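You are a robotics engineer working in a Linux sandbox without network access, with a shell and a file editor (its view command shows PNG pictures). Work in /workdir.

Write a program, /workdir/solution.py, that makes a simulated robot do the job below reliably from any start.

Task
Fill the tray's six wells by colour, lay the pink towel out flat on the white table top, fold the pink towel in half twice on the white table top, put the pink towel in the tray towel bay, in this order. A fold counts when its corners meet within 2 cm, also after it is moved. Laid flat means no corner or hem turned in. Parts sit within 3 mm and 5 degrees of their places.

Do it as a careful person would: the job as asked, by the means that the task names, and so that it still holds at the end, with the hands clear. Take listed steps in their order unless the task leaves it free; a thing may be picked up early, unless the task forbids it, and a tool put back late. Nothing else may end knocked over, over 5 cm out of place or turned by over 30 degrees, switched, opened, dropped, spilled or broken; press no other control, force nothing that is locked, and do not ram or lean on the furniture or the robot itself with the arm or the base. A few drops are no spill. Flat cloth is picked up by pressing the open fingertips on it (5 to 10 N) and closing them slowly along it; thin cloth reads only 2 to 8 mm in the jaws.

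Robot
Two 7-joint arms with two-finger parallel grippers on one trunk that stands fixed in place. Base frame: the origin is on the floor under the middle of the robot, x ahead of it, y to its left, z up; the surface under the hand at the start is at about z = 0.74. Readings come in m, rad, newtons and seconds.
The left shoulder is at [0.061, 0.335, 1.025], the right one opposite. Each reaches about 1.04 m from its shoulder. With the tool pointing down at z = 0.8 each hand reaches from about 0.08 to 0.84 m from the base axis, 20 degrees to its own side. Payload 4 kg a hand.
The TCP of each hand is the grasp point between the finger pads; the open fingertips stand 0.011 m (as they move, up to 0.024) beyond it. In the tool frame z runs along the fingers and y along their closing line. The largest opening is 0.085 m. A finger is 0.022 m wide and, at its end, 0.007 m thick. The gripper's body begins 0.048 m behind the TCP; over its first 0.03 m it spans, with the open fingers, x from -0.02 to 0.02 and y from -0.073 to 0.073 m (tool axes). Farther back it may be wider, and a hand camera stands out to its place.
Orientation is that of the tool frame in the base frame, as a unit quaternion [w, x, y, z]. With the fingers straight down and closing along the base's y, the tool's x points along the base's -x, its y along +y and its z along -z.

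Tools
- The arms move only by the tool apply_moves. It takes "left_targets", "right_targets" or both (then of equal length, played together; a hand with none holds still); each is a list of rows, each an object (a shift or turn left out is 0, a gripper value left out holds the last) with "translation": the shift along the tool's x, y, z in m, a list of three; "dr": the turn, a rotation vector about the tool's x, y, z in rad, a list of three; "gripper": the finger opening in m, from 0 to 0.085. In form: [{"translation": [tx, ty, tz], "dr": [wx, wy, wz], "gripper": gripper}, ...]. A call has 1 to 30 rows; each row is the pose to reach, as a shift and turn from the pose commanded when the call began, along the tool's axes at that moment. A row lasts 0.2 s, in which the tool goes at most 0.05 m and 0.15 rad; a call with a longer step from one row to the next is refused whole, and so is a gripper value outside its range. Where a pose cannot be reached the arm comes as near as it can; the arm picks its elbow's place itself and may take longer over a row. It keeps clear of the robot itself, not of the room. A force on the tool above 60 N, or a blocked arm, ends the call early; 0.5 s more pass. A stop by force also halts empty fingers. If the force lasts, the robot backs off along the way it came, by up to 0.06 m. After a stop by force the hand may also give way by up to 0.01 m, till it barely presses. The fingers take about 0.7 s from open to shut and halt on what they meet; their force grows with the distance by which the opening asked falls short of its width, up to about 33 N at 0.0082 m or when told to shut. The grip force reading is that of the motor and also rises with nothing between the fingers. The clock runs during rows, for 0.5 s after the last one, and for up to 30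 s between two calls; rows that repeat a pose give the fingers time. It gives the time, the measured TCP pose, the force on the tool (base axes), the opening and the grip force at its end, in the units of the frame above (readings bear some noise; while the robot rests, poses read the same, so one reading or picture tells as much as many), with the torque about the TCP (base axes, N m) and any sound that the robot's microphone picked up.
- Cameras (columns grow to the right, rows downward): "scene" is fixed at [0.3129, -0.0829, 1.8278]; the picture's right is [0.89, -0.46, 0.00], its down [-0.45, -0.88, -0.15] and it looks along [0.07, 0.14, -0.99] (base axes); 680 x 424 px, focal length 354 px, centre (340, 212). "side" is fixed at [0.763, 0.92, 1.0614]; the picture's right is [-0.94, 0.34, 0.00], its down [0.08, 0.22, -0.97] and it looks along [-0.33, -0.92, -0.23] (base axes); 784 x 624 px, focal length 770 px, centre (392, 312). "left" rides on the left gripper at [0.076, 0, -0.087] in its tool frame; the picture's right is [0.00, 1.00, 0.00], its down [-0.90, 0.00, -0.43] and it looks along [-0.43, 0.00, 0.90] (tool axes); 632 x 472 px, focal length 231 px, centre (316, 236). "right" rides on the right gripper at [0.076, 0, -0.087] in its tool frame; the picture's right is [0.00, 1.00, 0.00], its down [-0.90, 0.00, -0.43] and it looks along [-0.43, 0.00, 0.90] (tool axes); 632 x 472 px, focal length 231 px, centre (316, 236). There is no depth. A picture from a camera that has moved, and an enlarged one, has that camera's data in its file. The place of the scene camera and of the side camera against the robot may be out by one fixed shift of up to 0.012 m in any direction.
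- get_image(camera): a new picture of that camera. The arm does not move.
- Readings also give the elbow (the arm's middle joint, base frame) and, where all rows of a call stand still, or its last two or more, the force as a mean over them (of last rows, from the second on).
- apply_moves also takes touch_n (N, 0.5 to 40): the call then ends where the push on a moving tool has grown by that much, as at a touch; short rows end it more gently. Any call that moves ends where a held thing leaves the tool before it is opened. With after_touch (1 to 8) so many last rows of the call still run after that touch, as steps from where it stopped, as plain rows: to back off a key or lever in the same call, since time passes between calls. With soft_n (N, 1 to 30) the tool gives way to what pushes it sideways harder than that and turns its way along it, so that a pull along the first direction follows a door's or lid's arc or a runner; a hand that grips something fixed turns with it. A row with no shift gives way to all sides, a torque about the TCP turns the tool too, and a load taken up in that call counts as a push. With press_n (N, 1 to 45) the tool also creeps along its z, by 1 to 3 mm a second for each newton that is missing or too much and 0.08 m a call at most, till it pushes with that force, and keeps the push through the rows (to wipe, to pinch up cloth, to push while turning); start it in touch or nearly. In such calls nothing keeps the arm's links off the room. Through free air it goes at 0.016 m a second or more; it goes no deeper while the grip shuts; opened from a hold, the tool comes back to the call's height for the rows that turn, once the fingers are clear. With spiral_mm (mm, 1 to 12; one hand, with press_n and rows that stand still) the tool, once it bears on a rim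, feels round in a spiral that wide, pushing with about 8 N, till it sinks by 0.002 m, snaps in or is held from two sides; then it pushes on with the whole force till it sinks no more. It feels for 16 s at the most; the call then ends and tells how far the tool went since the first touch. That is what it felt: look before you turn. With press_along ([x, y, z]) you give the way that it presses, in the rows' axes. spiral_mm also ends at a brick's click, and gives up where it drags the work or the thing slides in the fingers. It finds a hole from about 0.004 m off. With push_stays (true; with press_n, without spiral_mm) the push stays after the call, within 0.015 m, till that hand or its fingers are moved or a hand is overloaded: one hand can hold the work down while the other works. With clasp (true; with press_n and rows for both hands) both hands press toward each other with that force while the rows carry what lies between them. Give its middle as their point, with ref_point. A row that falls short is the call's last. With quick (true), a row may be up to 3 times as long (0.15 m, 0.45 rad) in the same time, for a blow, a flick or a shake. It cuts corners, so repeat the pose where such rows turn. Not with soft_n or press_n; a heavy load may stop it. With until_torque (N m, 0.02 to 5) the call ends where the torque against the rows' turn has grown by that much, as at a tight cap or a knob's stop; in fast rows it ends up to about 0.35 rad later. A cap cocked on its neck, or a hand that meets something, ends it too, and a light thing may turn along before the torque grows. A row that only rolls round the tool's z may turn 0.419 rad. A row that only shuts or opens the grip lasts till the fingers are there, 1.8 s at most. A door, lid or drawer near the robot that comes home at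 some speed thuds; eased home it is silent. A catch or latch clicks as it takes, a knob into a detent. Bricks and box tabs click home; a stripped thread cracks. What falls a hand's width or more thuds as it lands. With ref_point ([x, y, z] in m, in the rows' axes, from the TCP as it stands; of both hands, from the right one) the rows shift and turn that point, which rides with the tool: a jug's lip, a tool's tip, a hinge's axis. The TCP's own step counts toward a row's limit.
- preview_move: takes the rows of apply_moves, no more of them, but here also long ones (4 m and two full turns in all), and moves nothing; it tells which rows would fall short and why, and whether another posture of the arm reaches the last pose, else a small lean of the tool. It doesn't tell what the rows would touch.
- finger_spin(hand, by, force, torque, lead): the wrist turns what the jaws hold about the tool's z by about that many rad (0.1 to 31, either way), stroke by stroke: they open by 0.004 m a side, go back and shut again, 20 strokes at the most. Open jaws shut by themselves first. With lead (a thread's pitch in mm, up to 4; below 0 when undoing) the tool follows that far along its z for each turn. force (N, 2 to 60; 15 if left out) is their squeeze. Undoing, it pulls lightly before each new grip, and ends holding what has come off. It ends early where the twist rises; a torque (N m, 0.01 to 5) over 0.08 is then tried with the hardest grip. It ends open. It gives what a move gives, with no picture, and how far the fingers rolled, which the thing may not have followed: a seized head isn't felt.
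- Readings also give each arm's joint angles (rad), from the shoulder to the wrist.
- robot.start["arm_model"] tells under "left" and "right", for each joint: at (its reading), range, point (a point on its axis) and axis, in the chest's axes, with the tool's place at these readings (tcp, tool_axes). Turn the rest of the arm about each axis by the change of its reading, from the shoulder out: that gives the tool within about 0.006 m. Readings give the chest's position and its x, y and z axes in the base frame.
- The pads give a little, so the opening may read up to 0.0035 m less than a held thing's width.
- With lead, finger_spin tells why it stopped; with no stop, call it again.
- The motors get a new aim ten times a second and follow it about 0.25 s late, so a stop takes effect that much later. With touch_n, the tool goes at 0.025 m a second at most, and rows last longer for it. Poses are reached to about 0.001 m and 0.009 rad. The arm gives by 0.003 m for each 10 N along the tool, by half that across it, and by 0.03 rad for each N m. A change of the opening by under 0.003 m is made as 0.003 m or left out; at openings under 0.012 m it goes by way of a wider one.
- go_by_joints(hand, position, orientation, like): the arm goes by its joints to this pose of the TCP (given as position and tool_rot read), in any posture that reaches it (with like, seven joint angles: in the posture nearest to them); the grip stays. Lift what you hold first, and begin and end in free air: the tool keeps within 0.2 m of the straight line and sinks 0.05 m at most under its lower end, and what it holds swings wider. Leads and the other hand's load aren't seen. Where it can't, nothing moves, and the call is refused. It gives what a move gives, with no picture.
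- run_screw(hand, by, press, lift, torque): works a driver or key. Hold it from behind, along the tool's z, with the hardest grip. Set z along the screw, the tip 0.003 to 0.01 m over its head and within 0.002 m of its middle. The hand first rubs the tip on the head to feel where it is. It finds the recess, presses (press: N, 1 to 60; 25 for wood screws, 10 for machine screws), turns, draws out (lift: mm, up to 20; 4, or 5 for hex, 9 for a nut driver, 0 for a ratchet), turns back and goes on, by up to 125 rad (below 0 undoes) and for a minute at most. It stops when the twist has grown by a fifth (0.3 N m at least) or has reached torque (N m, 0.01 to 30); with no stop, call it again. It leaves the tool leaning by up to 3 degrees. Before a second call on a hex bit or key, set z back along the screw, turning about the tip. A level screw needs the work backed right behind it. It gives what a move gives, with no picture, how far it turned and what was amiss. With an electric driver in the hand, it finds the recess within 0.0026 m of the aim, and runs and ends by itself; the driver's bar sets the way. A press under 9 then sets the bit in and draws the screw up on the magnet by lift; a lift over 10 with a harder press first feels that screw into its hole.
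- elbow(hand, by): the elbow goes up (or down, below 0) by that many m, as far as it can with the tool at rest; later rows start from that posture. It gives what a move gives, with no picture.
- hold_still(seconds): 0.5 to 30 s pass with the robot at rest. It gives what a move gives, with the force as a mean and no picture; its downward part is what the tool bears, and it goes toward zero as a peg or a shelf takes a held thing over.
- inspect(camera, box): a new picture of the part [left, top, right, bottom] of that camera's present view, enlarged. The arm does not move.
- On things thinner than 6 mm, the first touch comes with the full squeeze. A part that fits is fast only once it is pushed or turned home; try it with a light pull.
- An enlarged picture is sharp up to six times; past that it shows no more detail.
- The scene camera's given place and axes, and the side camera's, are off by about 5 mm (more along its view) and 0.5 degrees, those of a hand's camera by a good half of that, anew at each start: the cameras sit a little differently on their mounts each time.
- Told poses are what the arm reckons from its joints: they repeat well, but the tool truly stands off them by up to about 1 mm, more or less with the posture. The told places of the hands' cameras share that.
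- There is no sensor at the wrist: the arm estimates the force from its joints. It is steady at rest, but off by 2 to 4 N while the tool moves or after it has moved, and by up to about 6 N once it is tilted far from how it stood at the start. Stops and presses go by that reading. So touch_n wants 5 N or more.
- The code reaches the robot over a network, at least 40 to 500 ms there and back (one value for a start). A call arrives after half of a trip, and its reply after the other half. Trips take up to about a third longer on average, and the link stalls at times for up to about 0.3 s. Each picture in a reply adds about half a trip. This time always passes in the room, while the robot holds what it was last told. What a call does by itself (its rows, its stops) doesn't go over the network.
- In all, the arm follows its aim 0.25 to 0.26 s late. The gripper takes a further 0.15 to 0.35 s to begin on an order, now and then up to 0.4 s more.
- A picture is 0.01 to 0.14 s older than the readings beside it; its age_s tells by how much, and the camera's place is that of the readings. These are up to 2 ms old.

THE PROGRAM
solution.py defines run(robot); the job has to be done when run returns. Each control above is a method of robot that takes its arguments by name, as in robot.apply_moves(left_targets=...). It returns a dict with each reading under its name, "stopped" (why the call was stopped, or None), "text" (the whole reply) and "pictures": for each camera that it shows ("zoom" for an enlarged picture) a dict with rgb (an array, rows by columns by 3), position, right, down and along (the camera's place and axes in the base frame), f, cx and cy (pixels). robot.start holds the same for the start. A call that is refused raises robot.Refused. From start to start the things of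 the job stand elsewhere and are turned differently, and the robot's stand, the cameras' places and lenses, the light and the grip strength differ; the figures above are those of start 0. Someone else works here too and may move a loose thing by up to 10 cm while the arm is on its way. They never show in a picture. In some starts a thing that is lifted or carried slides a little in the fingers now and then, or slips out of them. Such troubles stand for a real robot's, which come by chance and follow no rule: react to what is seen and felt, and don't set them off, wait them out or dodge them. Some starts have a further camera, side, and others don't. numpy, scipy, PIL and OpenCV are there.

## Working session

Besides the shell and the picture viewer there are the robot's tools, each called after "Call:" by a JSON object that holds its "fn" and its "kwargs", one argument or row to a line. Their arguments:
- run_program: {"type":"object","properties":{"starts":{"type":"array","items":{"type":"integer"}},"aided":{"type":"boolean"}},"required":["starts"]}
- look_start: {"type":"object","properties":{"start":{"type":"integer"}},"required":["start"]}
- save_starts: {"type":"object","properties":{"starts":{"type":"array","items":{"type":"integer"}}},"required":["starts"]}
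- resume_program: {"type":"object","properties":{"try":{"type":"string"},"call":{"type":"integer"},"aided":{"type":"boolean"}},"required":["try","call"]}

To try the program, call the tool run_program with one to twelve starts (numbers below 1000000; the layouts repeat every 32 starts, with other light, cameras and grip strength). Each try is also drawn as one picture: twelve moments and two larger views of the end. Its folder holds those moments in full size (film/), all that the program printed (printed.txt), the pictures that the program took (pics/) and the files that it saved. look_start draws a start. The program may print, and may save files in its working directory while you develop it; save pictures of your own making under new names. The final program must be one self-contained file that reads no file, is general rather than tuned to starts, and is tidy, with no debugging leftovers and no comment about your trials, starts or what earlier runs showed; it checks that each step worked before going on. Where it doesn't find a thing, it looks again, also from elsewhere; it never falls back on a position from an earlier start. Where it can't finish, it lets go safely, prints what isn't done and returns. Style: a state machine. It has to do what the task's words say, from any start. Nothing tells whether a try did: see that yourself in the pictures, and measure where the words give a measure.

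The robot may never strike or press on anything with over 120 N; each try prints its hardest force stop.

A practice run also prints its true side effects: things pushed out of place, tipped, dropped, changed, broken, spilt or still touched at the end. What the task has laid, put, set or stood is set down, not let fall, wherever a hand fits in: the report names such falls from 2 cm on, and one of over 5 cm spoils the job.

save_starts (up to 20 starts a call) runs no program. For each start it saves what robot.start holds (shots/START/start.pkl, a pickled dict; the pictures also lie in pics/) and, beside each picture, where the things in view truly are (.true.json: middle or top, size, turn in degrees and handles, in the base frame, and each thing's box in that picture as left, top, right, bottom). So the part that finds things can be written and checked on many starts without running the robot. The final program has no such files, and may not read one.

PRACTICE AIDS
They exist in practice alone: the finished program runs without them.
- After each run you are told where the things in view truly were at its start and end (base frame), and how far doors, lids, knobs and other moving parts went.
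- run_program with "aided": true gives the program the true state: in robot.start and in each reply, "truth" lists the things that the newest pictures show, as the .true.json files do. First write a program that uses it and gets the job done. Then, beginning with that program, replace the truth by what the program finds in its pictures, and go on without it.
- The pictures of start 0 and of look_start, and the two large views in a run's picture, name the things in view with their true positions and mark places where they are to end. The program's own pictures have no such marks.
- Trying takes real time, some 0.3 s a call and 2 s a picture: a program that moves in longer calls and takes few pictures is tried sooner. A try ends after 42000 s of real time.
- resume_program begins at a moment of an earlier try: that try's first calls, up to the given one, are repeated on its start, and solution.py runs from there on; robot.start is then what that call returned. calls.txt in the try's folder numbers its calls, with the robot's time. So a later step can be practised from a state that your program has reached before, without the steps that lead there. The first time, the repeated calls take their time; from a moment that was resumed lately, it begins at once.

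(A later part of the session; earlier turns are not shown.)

Call:
{"fn": "run_program", "kwargs": {
  "starts": [19,20,21,22,23,24,25,26,27,28,29,30],
  "aided": true
}}

```text
start 19: the program ran to its end; ended at 1434 s after 926 calls; force stops 0; side effects: none; picture: runs/069_start19/film.png
truly, at the start (base frame, m): green mask cup middle [0.569, 0.403, 0.763], turned -114.0 degrees; orange scrub pot middle [0.61, 0.303, 0.765], turned -62.0 degrees; blue toner flask middle [0.549, 0.084, 0.783], turned 95.0 degrees; black charcoal tub middle [0.522, 0.014, 0.766], turned 124.0 degrees; red balm stick middle [0.462, 0.086, 0.771], turned 179.0 degrees; purple face roller middle [0.769, 0.411, 0.796], turned 156.0 degrees; pink towel middle [0.76, 0.219, 0.759], its own corners [[0.77, 0.226, 0.743], [0.873, 0.188, 0.748], [0.656, 0.117, 0.743], [0.722, 0.35, 0.743]], 37% lying open; white table top top [0.608, -0.256, 0.74], turned 90.0 degrees; tray towel bay top [0.39, 0.225, 0.745], turned 90.0 degrees; facial tray middle [0.39, 0.269, 0.752], turned -90.0 degrees; roller holder middle [0.648, 0.393, 0.753], turned -90.0 degrees
truly, at the end (base frame, m): green mask cup middle [0.464, 0.374, 0.768], turned -127.0 degrees; orange scrub pot middle [0.402, 0.392, 0.77], turned -47.0 degrees; blue toner flask middle [0.361, 0.351, 0.788], turned 95.0 degrees; black charcoal tub middle [0.305, 0.367, 0.771], turned -175.0 degrees; purple face roller middle [0.412, 0.345, 0.801], turned -180.0 degrees; pink towel middle [0.552, -0.003, 0.755], its own corners [[0.573, -0.071, 0.762], [0.528, -0.112, 0.744], [0.522, -0.122, 0.752], [0.566, -0.09, 0.754]], 27% lying open; white table top top [0.608, -0.256, 0.74], turned 90.0 degrees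; tray towel bay top [0.39, 0.225, 0.745], turned 90.0 degrees; folded grey t-shirt middle [0.462, -0.79, 0.769], turned -89.0 degrees; folded grey t-shirt middle [0.479, -0.785, 0.749], turned -91.0 degrees; facial tray middle [0.39, 0.269, 0.752], turned -90.0 degrees; roller holder middle [0.648, 0.393, 0.753], turned -90.0 degrees

start 20: the program ran to its end; ended at 1407 s after 1049 calls; force stops 0; side effects: none; picture: runs/069_start20/film.png
truly, at the start (base frame, m): green mask cup middle [0.565, 0.381, 0.763], turned -90.0 degrees; orange scrub pot middle [0.634, 0.318, 0.765], turned -91.0 degrees; blue toner flask middle [0.562, 0.131, 0.783], turned 2.0 degrees; black charcoal tub middle [0.587, 0.082, 0.766], turned -96.0 degrees; red balm stick middle [0.381, 0.009, 0.771], turned 51.0 degrees; purple face roller middle [0.805, 0.364, 0.796], turned 163.0 degrees; pink towel middle [0.781, 0.204, 0.759], its own corners [[0.79, 0.216, 0.743], [0.891, 0.164, 0.747], [0.676, 0.138, 0.743], [0.759, 0.333, 0.743]], 37% lying open; white table top top [0.608, -0.256, 0.74], turned 90.0 degrees; tray towel bay top [0.39, 0.225, 0.745], turned 90.0 degrees; facial tray middle [0.39, 0.269, 0.752], turned -90.0 degrees; roller holder middle [0.648, 0.393, 0.753], turned -90.0 degrees
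truly, at the end (base frame, m): green mask cup middle [0.464, 0.374, 0.768], turned -90.0 degrees; orange scrub pot middle [0.402, 0.393, 0.77], turned -76.0 degrees; blue toner flask middle [0.36, 0.351, 0.788], turned -13.0 degrees; black charcoal tub middle [0.305, 0.367, 0.771], turned -82.0 degrees; red balm stick middle [0.342, 0.399, 0.776], turned -175.0 degrees; purple face roller middle [0.413, 0.344, 0.801], turned 180.0 degrees; pink towel middle [0.424, -0.082, 0.761], its own corners [[0.513, -0.098, 0.751], [0.476, 0.011, 0.743], [0.509, -0.141, 0.745], [0.383, -0.066, 0.799]], 24% lying open; white table top top [0.608, -0.256, 0.74], turned 90.0 degrees; tray towel bay top [0.39, 0.225, 0.745], turned 90.0 degrees; folded grey t-shirt middle [0.462, -0.79, 0.769], turned -89.0 degrees; folded grey t-shirt middle [0.479, -0.785, 0.749], turned -91.0 degrees; facial tray middle [0.39, 0.269, 0.752], turned -90.0 degrees

start 21: the program ran to its end; ended at 267 s after 181 calls; force stops 0; side effects: facial roller is still touched; picture: runs/069_start21/film.png
truly, at the start (base frame, m): green mask cup middle [0.502, 0.398, 0.763], turned -109.0 degrees; orange scrub pot middle [0.501, 0.253, 0.765], turned -117.0 degrees; blue toner flask middle [0.518, 0.166, 0.783], turned 152.0 degrees; black charcoal tub middle [0.549, -0.117, 0.766], turned 99.0 degrees; red balm stick middle [0.613, -0.103, 0.771], turned -82.0 degrees; purple face roller middle [0.668, 0.011, 0.796], turned 70.0 degrees; pink towel middle [0.713, 0.125, 0.759], its own corners [[0.723, 0.132, 0.743], [0.825, 0.089, 0.745], [0.602, 0.029, 0.743], [0.684, 0.255, 0.743]], 37% lying open; white table top top [0.558, -0.306, 0.74], turned 90.0 degrees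; tray towel bay top [0.34, 0.175, 0.745], turned 90.0 degrees; roller holder middle [0.598, 0.344, 0.753], turned -90.0 degrees; facial tray middle [0.34, 0.219, 0.752], turned -90.0 degrees
truly, at the end (base frame, m): green mask cup middle [0.414, 0.323, 0.768], turned -124.0 degrees; orange scrub pot middle [0.351, 0.342, 0.77], turned -85.0 degrees; blue toner flask middle [0.31, 0.301, 0.788], turned 137.0 degrees; black charcoal tub middle [0.254, 0.317, 0.771], turned 69.0 degrees; red balm stick middle [0.292, 0.349, 0.776], turned 69.0 degrees; purple face roller middle [0.359, 0.301, 0.821], turned -180.0 degrees; pink towel middle [0.713, 0.125, 0.759], its own corners [[0.723, 0.132, 0.743], [0.825, 0.089, 0.745], [0.602, 0.029, 0.743], [0.684, 0.255, 0.743]], 37% lying open; white table top top [0.558, -0.306, 0.74], turned 90.0 degrees; tray towel bay top [0.34, 0.175, 0.745], turned 90.0 degrees; facial tray middle [0.34, 0.219, 0.752], turned -90.0 degrees; roller holder middle [0.598, 0.344, 0.753], turned -90.0 degrees

start 22: the program ran to its end; ended at 1416 s after 973 calls; force stops 0; side effects: none; picture: runs/069_start22/film.png
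truly, at the start (base frame, m): green mask cup middle [0.501, 0.262, 0.763], turned -99.0 degrees; orange scrub pot middle [0.547, 0.19, 0.765], turned -2.0 degrees; blue toner flask middle [0.604, 0.245, 0.783], turned -102.0 degrees; black charcoal tub middle [0.367, -0.149, 0.766], turned -146.0 degrees; red balm stick middle [0.656, 0.015, 0.771], turned 93.0 degrees; purple face roller middle [0.597, 0.319, 0.8], turned -93.0 degrees; pink towel middle [0.735, 0.117, 0.758], its own corners [[0.75, 0.122, 0.743], [0.85, 0.086, 0.747], [0.636, 0.041, 0.743], [0.704, 0.244, 0.743]], 37% lying open; white table top top [0.558, -0.356, 0.74], turned 90.0 degrees; tray towel bay top [0.34, 0.125, 0.745], turned 90.0 degrees; roller holder middle [0.597, 0.318, 0.753], turned -93.0 degrees; facial tray middle [0.34, 0.169, 0.752], turned -90.0 degrees
truly, at the end (base frame, m): green mask cup middle [0.414, 0.273, 0.768], turned -98.0 degrees; orange scrub pot middle [0.353, 0.293, 0.77], turned 27.0 degrees; blue toner flask middle [0.31, 0.251, 0.788], turned -87.0 degrees; black charcoal tub middle [0.255, 0.266, 0.771], turned -100.0 degrees; red balm stick middle [0.293, 0.299, 0.776], turned -162.0 degrees; purple face roller middle [0.362, 0.245, 0.801], turned 165.0 degrees; pink towel middle [0.483, -0.218, 0.756], its own corners [[0.424, -0.203, 0.748], [0.365, -0.228, 0.748], [0.614, -0.111, 0.75], [0.627, -0.177, 0.744]], 33% lying open; white table top top [0.558, -0.356, 0.74], turned 90.0 degrees; tray towel bay top [0.34, 0.125, 0.745], turned 90.0 degrees

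start 23: the program ran to its end; ended at 1433 s after 874 calls; force stops 0; side effects: none; picture: runs/069_start23/film.png
truly, at the start (base frame, m): green mask cup middle [0.561, 0.341, 0.763], turned -151.0 degrees; orange scrub pot middle [0.584, 0.161, 0.765], turned -79.0 degrees; blue toner flask middle [0.504, 0.022, 0.783], turned -41.0 degrees; black charcoal tub middle [0.519, -0.051, 0.766], turned -156.0 degrees; red balm stick middle [0.556, 0.273, 0.771], turned -169.0 degrees; purple face roller middle [0.78, 0.37, 0.796], turned -158.0 degrees; pink towel middle [0.796, 0.207, 0.758], its own corners [[0.803, 0.219, 0.743], [0.907, 0.18, 0.746], [0.694, 0.099, 0.743], [0.752, 0.336, 0.743]], 35% lying open; white table top top [0.608, -0.256, 0.74], turned 90.0 degrees; tray towel bay top [0.39, 0.225, 0.745], turned 90.0 degrees; facial tray middle [0.39, 0.269, 0.752], turned -90.0 degrees; roller holder middle [0.648, 0.394, 0.753], turned -90.0 degrees
truly, at the end (base frame, m): green mask cup middle [0.464, 0.374, 0.768], turned -166.0 degrees; orange scrub pot middle [0.401, 0.392, 0.77], turned -49.0 degrees; blue toner flask middle [0.361, 0.35, 0.788], turned -41.0 degrees; black charcoal tub middle [0.305, 0.367, 0.771], turned -111.0 degrees; red balm stick middle [0.342, 0.399, 0.776], turned -154.0 degrees; purple face roller middle [0.412, 0.345, 0.801], turned -180.0 degrees; pink towel middle [0.483, -0.115, 0.753], its own corners [[0.378, -0.171, 0.743], [0.574, -0.099, 0.743], [0.577, -0.019, 0.743], [0.398, -0.102, 0.743]], 39% lying open; white table top top [0.608, -0.256, 0.74], turned 90.0 degrees; tray towel bay top [0.39, 0.225, 0.745], turned 90.0 degrees; facial tray middle [0.39, 0.269, 0.752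], turned -90.0 degrees

start 24: the program ran to its end; ended at 1440 s after 941 calls; force stops 0; side effects: none; picture: runs/069_start24/film.png
truly, at the start (base frame, m): green mask cup middle [0.554, 0.418, 0.763], turned 139.0 degrees; orange scrub pot middle [0.545, 0.335, 0.765], turned -76.0 degrees; blue toner flask middle [0.718, 0.095, 0.783], turned -138.0 degrees; black charcoal tub middle [0.552, 0.027, 0.766], turned -38.0 degrees; red balm stick middle [0.665, 0.063, 0.771], turned 38.0 degrees; purple face roller middle [0.613, 0.283, 0.796], turned 13.0 degrees; pink towel middle [0.785, 0.217, 0.759], its own corners [[0.797, 0.225, 0.743], [0.896, 0.179, 0.747], [0.674, 0.115, 0.743], [0.757, 0.348, 0.743]], 37% lying open; white table top top [0.608, -0.256, 0.74], turned 90.0 degrees; tray towel bay top [0.39, 0.225, 0.745], turned 90.0 degrees; facial tray middle [0.39, 0.269, 0.752], turned -90.0 degrees; roller holder middle [0.648, 0.393, 0.753], turned -90.0 degrees
truly, at the end (base frame, m): green mask cup middle [0.463, 0.374, 0.768], turned 103.0 degrees; orange scrub pot middle [0.401, 0.393, 0.77], turned -62.0 degrees; blue toner flask middle [0.359, 0.351, 0.788], turned -124.0 degrees; black charcoal tub middle [0.304, 0.366, 0.771], turned 7.0 degrees; red balm stick middle [0.34, 0.399, 0.776], turned 22.0 degrees; purple face roller middle [0.41, 0.345, 0.801], turned 0.0 degrees; pink towel middle [0.51, -0.071, 0.743], its own corners [[0.65, -0.24, 0.747], [0.676, 0.069, 0.743], [0.368, 0.1, 0.745], [0.343, -0.216, 0.743]], 100% lying open; white table top top [0.608, -0.256, 0.74], turned 90.0 degrees; tray towel bay top [0.389, 0.225, 0.745], turned 90.0 degrees; roller holder middle [0.648,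 0.393, 0.753], turned -90.0 degrees; facial tray middle [0.389, 0.269, 0.752], turned -90.0 degrees

start 25: the program ran to its end; ended at 1412 s after 899 calls; force stops 0; side effects: none; picture: runs/069_start25/film.png
truly, at the start (base frame, m): green mask cup middle [0.511, 0.341, 0.763], turned 93.0 degrees; orange scrub pot middle [0.585, 0.052, 0.765], turned -107.0 degrees; blue toner flask middle [0.504, 0.279, 0.783], turned 21.0 degrees; black charcoal tub middle [0.473, -0.002, 0.766], turned 3.0 degrees; red balm stick middle [0.537, 0.144, 0.771], turned -137.0 degrees; purple face roller middle [0.484, 0.434, 0.796], turned 107.0 degrees; pink towel middle [0.74, 0.195, 0.76], its own corners [[0.748, 0.215, 0.743], [0.852, 0.187, 0.751], [0.654, 0.097, 0.743], [0.723, 0.297, 0.757]], 31% lying open; white table top top [0.558, -0.256, 0.74], turned 90.0 degrees; tray towel bay top [0.34, 0.225, 0.745], turned 90.0 degrees; facial tray middle [0.34, 0.269, 0.752], turned -90.0 degrees; roller holder middle [0.598, 0.394, 0.753], turned -90.0 degrees
truly, at the end (base frame, m): green mask cup middle [0.414, 0.374, 0.768], turned 18.0 degrees; orange scrub pot middle [0.352, 0.392, 0.77], turned -62.0 degrees; blue toner flask middle [0.31, 0.351, 0.788], turned -9.0 degrees; black charcoal tub middle [0.255, 0.367, 0.771], turned 61.0 degrees; red balm stick middle [0.291, 0.399, 0.776], turned -92.0 degrees; purple face roller middle [0.362, 0.345, 0.801], turned -180.0 degrees; pink towel middle [0.499, -0.066, 0.751], its own corners [[0.507, -0.097, 0.743], [0.334, -0.206, 0.746], [0.559, -0.102, 0.743], [0.665, 0.071, 0.746]], 57% lying open; white table top top [0.558, -0.256, 0.74], turned 90.0 degrees; tray towel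 bay top [0.34, 0.225, 0.745], turned 90.0 degrees; folded grey t-shirt middle [0.412, -0.79, 0.769], turned -89.0 degrees; folded grey t-shirt middle [0.429, -0.785, 0.749], turned -91.0 degrees

start 26: the program ran to its end; ended at 1421 s after 944 calls; force stops 0; side effects: none; picture: runs/069_start26/film.png
truly, at the start (base frame, m): green mask cup middle [0.608, 0.46, 0.763], turned -137.0 degrees; orange scrub pot middle [0.642, 0.353, 0.765], turned -99.0 degrees; blue toner flask middle [0.627, 0.267, 0.783], turned 143.0 degrees; black charcoal tub middle [0.489, 0.084, 0.766], turned -66.0 degrees; red balm stick middle [0.581, 0.104, 0.771], turned -141.0 degrees; purple face roller middle [0.662, 0.125, 0.796], turned -103.0 degrees; pink towel middle [0.834, 0.263, 0.758], its own corners [[0.847, 0.274, 0.743], [0.948, 0.237, 0.745], [0.74, 0.187, 0.743], [0.797, 0.383, 0.743]], 35% lying open; white table top top [0.658, -0.206, 0.74], turned 90.0 degrees; tray towel bay top [0.44, 0.275, 0.745], turned 90.0 degrees; facial tray middle [0.44, 0.319, 0.752], turned -90.0 degrees; roller holder middle [0.698, 0.444, 0.753], turned -90.0 degrees
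truly, at the end (base frame, m): green mask cup middle [0.513, 0.423, 0.768], turned -137.0 degrees; orange scrub pot middle [0.451, 0.443, 0.77], turned -85.0 degrees; blue toner flask middle [0.41, 0.401, 0.788], turned 113.0 degrees; black charcoal tub middle [0.355, 0.417, 0.771], turned -22.0 degrees; red balm stick middle [0.392, 0.448, 0.776], turned -81.0 degrees; purple face roller middle [0.461, 0.395, 0.801], turned 15.0 degrees; pink towel middle [0.459, -0.057, 0.755], its own corners [[0.267, -0.013, 0.725], [0.471, 0.045, 0.743], [0.657, -0.158, 0.751], [0.502, -0.012, 0.743]], 37% lying open; white table top top [0.658, -0.206, 0.74], turned 90.0 degrees; tray towel bay top [0.44, 0.275, 0.745], turned 90.0 degrees; folded grey t-shirt middle [0.512, -0.74, 0.769], turned -89.0 degrees; folded grey t-shirt middle [0.529, -0.735, 0.749], turned -91.0 degrees

start 27: the program ran to its end; ended at 390 s after 213 calls; force stops 0; side effects: none; picture: runs/069_start27/film.png
truly, at the start (base frame, m): green mask cup middle [0.502, 0.338, 0.763], turned 33.0 degrees; orange scrub pot middle [0.539, 0.157, 0.765], turned 9.0 degrees; blue toner flask middle [0.674, 0.356, 0.783], turned 5.0 degrees; black charcoal tub middle [0.587, 0.015, 0.766], turned 110.0 degrees; red balm stick middle [0.589, -0.092, 0.771], turned 169.0 degrees; purple face roller middle [0.573, 0.265, 0.796], turned 75.0 degrees; pink towel middle [0.746, 0.134, 0.759], its own corners [[0.756, 0.145, 0.743], [0.857, 0.094, 0.747], [0.643, 0.069, 0.743], [0.73, 0.261, 0.744]], 37% lying open; white table top top [0.558, -0.306, 0.74], turned 90.0 degrees; tray towel bay top [0.34, 0.175, 0.745], turned 90.0 degrees; roller holder middle [0.598, 0.343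, 0.753], turned -90.0 degrees; facial tray middle [0.34, 0.219, 0.752], turned -90.0 degrees
truly, at the end (base frame, m): green mask cup middle [0.411, 0.328, 0.781], turned 146.0 degrees; orange scrub pot middle [0.351, 0.343, 0.77], turned 9.0 degrees; blue toner flask middle [0.31, 0.301, 0.788], turned -24.0 degrees; black charcoal tub middle [0.255, 0.317, 0.771], turned 124.0 degrees; red balm stick middle [0.292, 0.349, 0.776], turned -66.0 degrees; purple face roller middle [0.362, 0.294, 0.801], turned 0.0 degrees; pink towel middle [0.746, 0.134, 0.759], its own corners [[0.756, 0.145, 0.743], [0.857, 0.094, 0.747], [0.643, 0.069, 0.743], [0.73, 0.261, 0.744]], 37% lying open; white table top top [0.558, -0.306, 0.74], turned 90.0 degrees; tray towel bay top [0.34, 0.175, 0.745], turned 90.0 degrees; facial tray middle [0.34, 0.219, 0.752], turned -90.0 degrees

start 28: the program ran to its end; ended at 1401 s after 966 calls; force stops 0; side effects: none; picture: runs/069_start28/film.png
truly, at the start (base frame, m): green mask cup middle [0.512, 0.254, 0.763], turned -98.0 degrees; orange scrub pot middle [0.713, 0.306, 0.765], turned -133.0 degrees; blue toner flask middle [0.354, -0.058, 0.783], turned -121.0 degrees; black charcoal tub middle [0.571, -0.105, 0.766], turned -60.0 degrees; red balm stick middle [0.525, 0.115, 0.771], turned -65.0 degrees; purple face roller middle [0.608, 0.355, 0.796], turned -142.0 degrees; pink towel middle [0.744, 0.077, 0.758], its own corners [[0.759, 0.084, 0.743], [0.855, 0.031, 0.746], [0.639, 0.014, 0.743], [0.729, 0.208, 0.743]], 38% lying open; white table top top [0.558, -0.356, 0.74], turned 90.0 degrees; tray towel bay top [0.34, 0.125, 0.745], turned 90.0 degrees; roller holder middle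 [0.598, 0.294, 0.753], turned -90.0 degrees; facial tray middle [0.34, 0.169, 0.752], turned -90.0 degrees
truly, at the end (base frame, m): green mask cup middle [0.413, 0.273, 0.768], turned -97.0 degrees; orange scrub pot middle [0.351, 0.292, 0.77], turned -119.0 degrees; blue toner flask middle [0.309, 0.25, 0.788], turned -91.0 degrees; black charcoal tub middle [0.254, 0.266, 0.771], turned 46.0 degrees; red balm stick middle [0.291, 0.298, 0.776], turned 25.0 degrees; purple face roller middle [0.361, 0.244, 0.801], turned 165.0 degrees; pink towel middle [0.491, -0.206, 0.745], its own corners [[0.355, -0.379, 0.743], [0.312, -0.092, 0.743], [0.623, -0.036, 0.743], [0.664, -0.333, 0.743]], 92% lying open; white table top top [0.558, -0.356, 0.74], turned 90.0 degrees; tray towel bay top [0.34, 0.125, 0.745], turned 90.0 degrees; roller holder middle [0.598, 0.294, 0.753], turned -90.0 degrees; facial tray middle [0.34, 0.169, 0.752], turned -90.0 degrees

start 29: the program ran to its end; ended at 1433 s after 1025 calls; force stops 0; side effects: none; picture: runs/069_start29/film.png
truly, at the start (base frame, m): green mask cup middle [0.512, 0.326, 0.763], turned -98.0 degrees; orange scrub pot middle [0.494, -0.156, 0.765], turned -46.0 degrees; blue toner flask middle [0.578, 0.216, 0.783], turned 63.0 degrees; black charcoal tub middle [0.501, 0.091, 0.766], turned 34.0 degrees; red balm stick middle [0.57, -0.059, 0.771], turned 114.0 degrees; purple face roller middle [0.726, 0.312, 0.796], turned -178.0 degrees; pink towel middle [0.683, 0.122, 0.758], its own corners [[0.696, 0.126, 0.743], [0.794, 0.085, 0.745], [0.572, 0.044, 0.743], [0.661, 0.244, 0.743]], 37% lying open; white table top top [0.558, -0.356, 0.74], turned 90.0 degrees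; tray towel bay top [0.34, 0.125, 0.745], turned 90.0 degrees; roller holder middle [0.598, 0.294, 0.753], turned -90.0 degrees; facial tray middle [0.34, 0.169, 0.752], turned -90.0 degrees
truly, at the end (base frame, m): green mask cup middle [0.414, 0.273, 0.768], turned -114.0 degrees; orange scrub pot middle [0.352, 0.292, 0.77], turned 14.0 degrees; blue toner flask middle [0.31, 0.251, 0.788], turned 78.0 degrees; black charcoal tub middle [0.256, 0.266, 0.771], turned 49.0 degrees; red balm stick middle [0.292, 0.299, 0.776], turned -172.0 degrees; purple face roller middle [0.363, 0.244, 0.801], turned 165.0 degrees; pink towel middle [0.476, -0.153, 0.749], its own corners [[0.32, -0.304, 0.762], [0.528, -0.221, 0.744], [0.588, -0.041, 0.743], [0.522, -0.185, 0.743]], 52% lying open; white table top top [0.558, -0.356, 0.74], turned 90.0 degrees; tray towel bay top [0.34, 0.125, 0.745], turned 90.0 degrees

start 30: the program ran to its end; ended at 1425 s after 947 calls; force stops 0; side effects: none; picture: runs/069_start30/film.png
truly, at the start (base frame, m): green mask cup middle [0.519, 0.308, 0.763], turned -84.0 degrees; orange scrub pot middle [0.603, -0.048, 0.765], turned -25.0 degrees; blue toner flask middle [0.713, 0.345, 0.783], turned -60.0 degrees; black charcoal tub middle [0.511, 0.2, 0.766], turned 166.0 degrees; red balm stick middle [0.42, -0.033, 0.771], turned 152.0 degrees; purple face roller middle [0.607, 0.361, 0.8], turned -90.0 degrees; pink towel middle [0.701, 0.18, 0.759], its own corners [[0.709, 0.195, 0.743], [0.813, 0.145, 0.748], [0.602, 0.055, 0.743], [0.668, 0.311, 0.744]], 36% lying open; white table top top [0.558, -0.306, 0.74], turned 90.0 degrees; tray towel bay top [0.34, 0.175, 0.745], turned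 90.0 degrees; facial tray middle [0.34, 0.219, 0.752], turned -90.0 degrees; roller holder middle [0.607, 0.36, 0.753], turned -90.0 degrees
truly, at the end (base frame, m): green mask cup middle [0.415, 0.324, 0.768], turned -83.0 degrees; orange scrub pot middle [0.351, 0.343, 0.77], turned 21.0 degrees; blue toner flask middle [0.31, 0.301, 0.788], turned -90.0 degrees; black charcoal tub middle [0.255, 0.317, 0.771], turned -178.0 degrees; red balm stick middle [0.292, 0.349, 0.776], turned -104.0 degrees; purple face roller middle [0.315, 0.241, 0.753], turned 111.0 degrees; pink towel middle [0.503, -0.141, 0.743], its own corners [[0.661, 0.011, 0.747], [0.345, 0.015, 0.743], [0.349, -0.304, 0.746], [0.665, -0.287, 0.743]], 100% lying open; white table top top [0.558, -0.306, 0.74], turned 90.0 degrees; tray towel bay top [0.34, 0.175, 0.745], turned 90.0 degrees; roller holder middle [0.606, 0.36, 0.753], turned -90.0 degrees; facial tray middle [0.34, 0.219, 0.752], turned -90.0 degrees
```

```bash
cd /workdir; ls dev dev/src; wc -l dev/src/*
```

```text
dev:
build.py
c1.py
c2.py
cams.py
col.py
counter
dbg.py
e1.py
e10.py
e11.py
e12.py
e13.py
e14.py
e15.py
e16.py
e17.py
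e18.py
e19.py
e2.py
e20.py
e21.py
e22.py
e23.py
e24.py
e3.py
e30.py
e31.py
e40.py
e41.py
e42.py
e43.py
e44.py
e45.py
e46.py
e47.py
e48.py
ex.py
f2.py
last.sh
lib0.py
m1.png
m2.png
mk.sh
mont.py
off.py
old70.py
r1.py
r2.py
res.sh
sh.sh
show.sh
sol.py
sp.py
src
summ.py
summ2.py
t1.py
t10.py
t11.py
t12.out
t12.py
t13.py
t15.py
t16.py
t2.py
t3.py
t4.py
t5.py
t6.py
t7.py
t8.py
t9.py
util.py
xf.py
xg.py
xl.py

dev/src:
00_head.py
10_motion.py
20_vision.py
30_things.py
40_wells.py
50_relief.py
60_spread.py
70_fold.py
90_job.py
    61 dev/src/00_head.py
   198 dev/src/10_motion.py
   240 dev/src/20_vision.py
   302 dev/src/30_things.py
   357 dev/src/40_wells.py
   203 dev/src/50_relief.py
   376 dev/src/60_spread.py
   316 dev/src/70_fold.py
    68 dev/src/90_job.py
  2121 total
```

```bash
cd /workdir; cat dev/f2.py; cat dev/e46.py; cat dev/dbg.py
```

```text
import re,sys,glob,numpy as np
np.set_printoptions(precision=0,suppress=True,linewidth=200)
def tl(l):
    t=l.split(); return {t[i]:np.array(t[i+1:i+4],float) for i in range(3,19,4)}, l.split('|')[1].split()
F=lambda v:'%3.0f,%3.0f'%tuple(v[:2])
for f in sorted(sum([glob.glob(p+'/log.txt') for p in sys.argv[1:]],[])):
    T={};n=0;name=f.split('/')[0][9:]
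    for l in open(f):
        if 'TELL' in l and 'Tr' in l: T[l.split()[1]]=tl(l)
        if '== match corners' in l: n+=1
        if '== first fold' in l: n=0;T={}
        if re.match(r'(first|check first|compare|match|second|stow|check bay)[a-z ]*:',l): print(name,'   ',n,l.strip()[:100])
        if 'packet corners' in l: pk=l
        m=re.search(r'\]\] ([\d.]+)$',l)
        if m: gap=float(m[1])
        if 'PARAMS' in l and 'end2' in T:
            c=T['end2'][0]; P=np.array([c[k][:2] for k in ('Br','Tr','Bl','Tl')]); P=np.c_[-P[:,1],P[:,0]]
            P-=P[:2].mean(0); g=np.linalg.norm(P[:,None]-P,axis=-1).max()
            p=T['pinched2'][0]; dl=p['Tl']-p['Bl']; t=T['top2'][0]
            print(name.ljust(2),'n',n,l.split('PARAMS')[1].strip().ljust(20),'w',T['pinched2'][1][-1],'dR',F(P[1]-P[0]),'dL',F(P[3]-P[2]),'mean',F(P[2:].mean(0)),'Bl',F(P[2]),'z',c['Bl'][2],c['Tl'][2],'GAP %.0f'%g,'est %.0f'%gap,'Rmoved',F(c['Br']-t['Br']))
        if 'TELL stowed' in l:
            c=T['stowed'][0]; P=np.array([c[k][:2] for k in ('Br','Tr','Bl','Tl')]); print(name,'   stowed GAP %.0f'%np.linalg.norm(P[:,None]-P,axis=-1).max(),T['pinched3'][1])
def hook2(gap):
    if JOB.arms.reading['time'] > LIMIT: return gap if gap < 0.03 else 0.0
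    return 1.0 if JOB.wells.tray.in_bay(JOB.folder.stack[0]) else 0.0
def params():
    global END_LANDING, END_APEX, END_OPENING, END_FORCE, STACK_INSET, STACK_OPENING, STACK_FORCE, FOUR_LAYERS
    END_OPENING, END_FORCE = [(0.046, 7.5), (0.058, 9.0)][RNG.integers(2)]; d = (END_OPENING - 0.046) / 2
    END_LANDING = RNG.choice([0.060, 0.066]) + d; END_APEX = (0.1, RNG.choice([0.088, 0.098]) - d)
    STACK_INSET, STACK_OPENING, STACK_FORCE = [(0.04, 0.06, 9.0), (0.047, 0.07, 9.0), (0.042, 0.066, 10.0)][RNG.integers(3)]; FOUR_LAYERS = 0.005
    note('PARAMS', END_OPENING, END_LANDING, END_APEX[1], STACK_OPENING)
LIMIT = 1300
def run(robot, state='prepare', path=None):
    global JOB, ROBOT, RNG
    ROBOT = Spy(robot)
    RNG = np.random.default_rng(int(robot.start['left_position'][0] * 1e5))
    JOB = Job(ROBOT)
    if path: revive(path)
    look, second = JOB.states['look at towel'], JOB.states['second fold']
    JOB.states['look at towel'] = (lambda: look[0]() if JOB.arms.reading['time'] < LIMIT else 'done',) + look[1:]
    JOB.states['second fold'] = (lambda: params() or second[0](),) + second[1:]
    JOB.run(state)
    print('calls', ROBOT.n)
np.set_printoptions(precision=4, suppress=True, linewidth=200)
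ROBOT = None
import builtins
def print(*a, **k):
    with open('log.txt', 'a') as f: builtins.print(*a, **k, file=f)
def note(*a):
    print(f"[{JOB.arms.reading['time']:6.1f}]", *[round(float(x), 4) if isinstance(x, (float, np.floating)) else x for x in a])
class Spy:
    def __init__(self, robot):
        self._r = robot; self.start = robot.start; self.Refused = robot.Refused; self.truth = {}; self.n = 0; self.aided = 'truth' in robot.start
        self._see(robot.start)
    def _see(self, r):
        for t in r.get('truth', []) or []: self.truth[t['name']] = t
    def __getattr__(self, name):
        def call(**k):
            r = getattr(self._r, name)(**k); self.n += 1; self._see(r)
            snd = [l for l in r['text'].split('\n') if 'sound' in l.lower() or 'heard' in l.lower()]
            if snd: print('   SOUND', self.n, snd)
            if r.get('stopped') and 'as much as was asked' not in r['stopped']: print('   STOP', self.n, r['stopped'])
            if 'out of reach' in r['text']: print('   REACH', self.n, [l for l in r['text'].split('\n') if 'out of reach' in l])
            return r
        return call
def terr(part):
    t = [v for k, v in ROBOT.truth.items() if k.startswith(part.kind.colour)]
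    if not t: return ''
    t = t[0]
    return 'err ' + str(((part.at(part.kind.height / 2) - t['centre']) * 1000).round(1)) + (' TILT %s' % t['tilt'] if t['tilt'] else '')
import pickle, time
NK = 0
def plain(o):
    if isinstance(o, View): return dict(rgb=np.clip(o.raw, 0, 255).astype(np.uint8), f=o.f, cx=o.centre[0], cy=o.centre[1], position=o.place, right=o.axes[:, 0], down=o.axes[:, 1], along=o.axes[:, 2], white=o.white, hidden=np.packbits(o.hidden > 0))
    if isinstance(o, Tray): return dict(top=o.top, rot=o.rot, wells=o.wells)
    if isinstance(o, list): return [plain(x) for x in o]
    return o
_vinit = View.__init__
def _vi(self, picture, *a, **k):
    _vinit(self, picture, *a, **k); self.raw = picture['rgb']
View.__init__ = _vi
def stash(tag, **things):
    global NK
    NK += 1
    if ROBOT.aided: ROBOT.get_image(camera='scene')
    things = {k: plain(v) for k, v in things.items()}
    things.update(truth=dict(ROBOT.truth), call=ROBOT.n, ids=dict(IDS), mount=JOB.eyes.mount, tray_=plain(JOB.wells.tray), place=JOB.spreader.place, folder={k: v for k, v in vars(JOB.folder).items() if k not in ('cloth', 'arms', 'eyes')})
    pickle.dump(things, open(f'k{NK:02d}_{tag}.pkl', 'wb'))
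    t = ROBOT.truth.get('pink towel')
    print('   KEEP', NK, tag, 'call', ROBOT.n, t and t['lies_open'])
def keep(relief, low, high):
    stash('relief', views=relief.views, low=low, high=high)
def peek(tag):
    if 'side' in ROBOT.start['pictures']: ROBOT.get_image(camera='side')
def tell(tag):
    if ROBOT.aided:
        ROBOT.get_image(camera='scene')
        r = JOB.arms.reading
        print('   TELL', tag, ROBOT.n, ' '.join(f'{k} {v[0]*1000:.0f} {v[1]*1000:.0f} {v[2]*1000-740:.0f}' for k, v in TC().items()), '|', *[f"{r[h + '_position'][0]*1000:.0f} {r[h + '_position'][1]*1000:.0f} w{r[h + '_grip_width']*1000:.1f}" for h in HANDS])
USE_TRUTH = False
IDS = {}
def ident(corners):
    if ROBOT.aided:
        c = np.array(ROBOT.truth['pink towel']['own_corners'])
        IDS.update(zip(('Tr', 'Tl', 'Bl', 'Br'), norm(c[None, :, :2] - corners[:, None]).argmin(1).tolist()))
def TC():
    return {k: np.array(ROBOT.truth['pink towel']['own_corners'][i]) for k, i in IDS.items()}
def hook2(gap): return gap
def hook(hand, view, guess, outward, layers, reach, found):
    stash('corner', views=[view], hand=hand, guess=guess, outward=outward, layers=layers, reach=reach, found=found)
    if not ROBOT.aided: return found
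    true = TC()['Bl' if layers >= 3 else 'BT'[layers - 1] + hand[0]]
    print('   HOOK', hand, layers, 'true-guess', (outward @ (true[:2] - guess) * 1000).round(1), 'z', true[2], 'found-true', [(outward @ (f - true[:2]) * 1000).round(1) for f in found])
    if not found or norm(found[0] - true[:2]) > 0.007: print('   VISION MISS')
    return found
def revive(path):
    d = pickle.load(open(path, 'rb'))
    JOB.eyes.mount.update(d['mount']); JOB.wells.tray = Tray(**d['tray_']); JOB.spreader.place = d['place']; JOB.spreader.tray = JOB.wells.tray
    IDS.update(d.get('ids', {}))
    JOB.wells.seated = {c: np.eye(3) for c in KINDS}
    for h in HANDS: JOB.arms.opening[h] = JOB.arms.width(h)
    for k, v in d.get('folder', {}).items(): setattr(JOB.folder, k, v)
    if 'low' in d:
        views = []
        for p in d['views']:
            v = View(p, p['white']); v.hidden = np.unpackbits(p['hidden'])[:v.height * v.width].reshape(v.height, v.width) * np.uint8(255); views.append(v)
        JOB.cloth.latest = Relief(views, d['low'], d['high'], 0.74); JOB.cloth.towel_at = JOB.cloth.latest.middle
```

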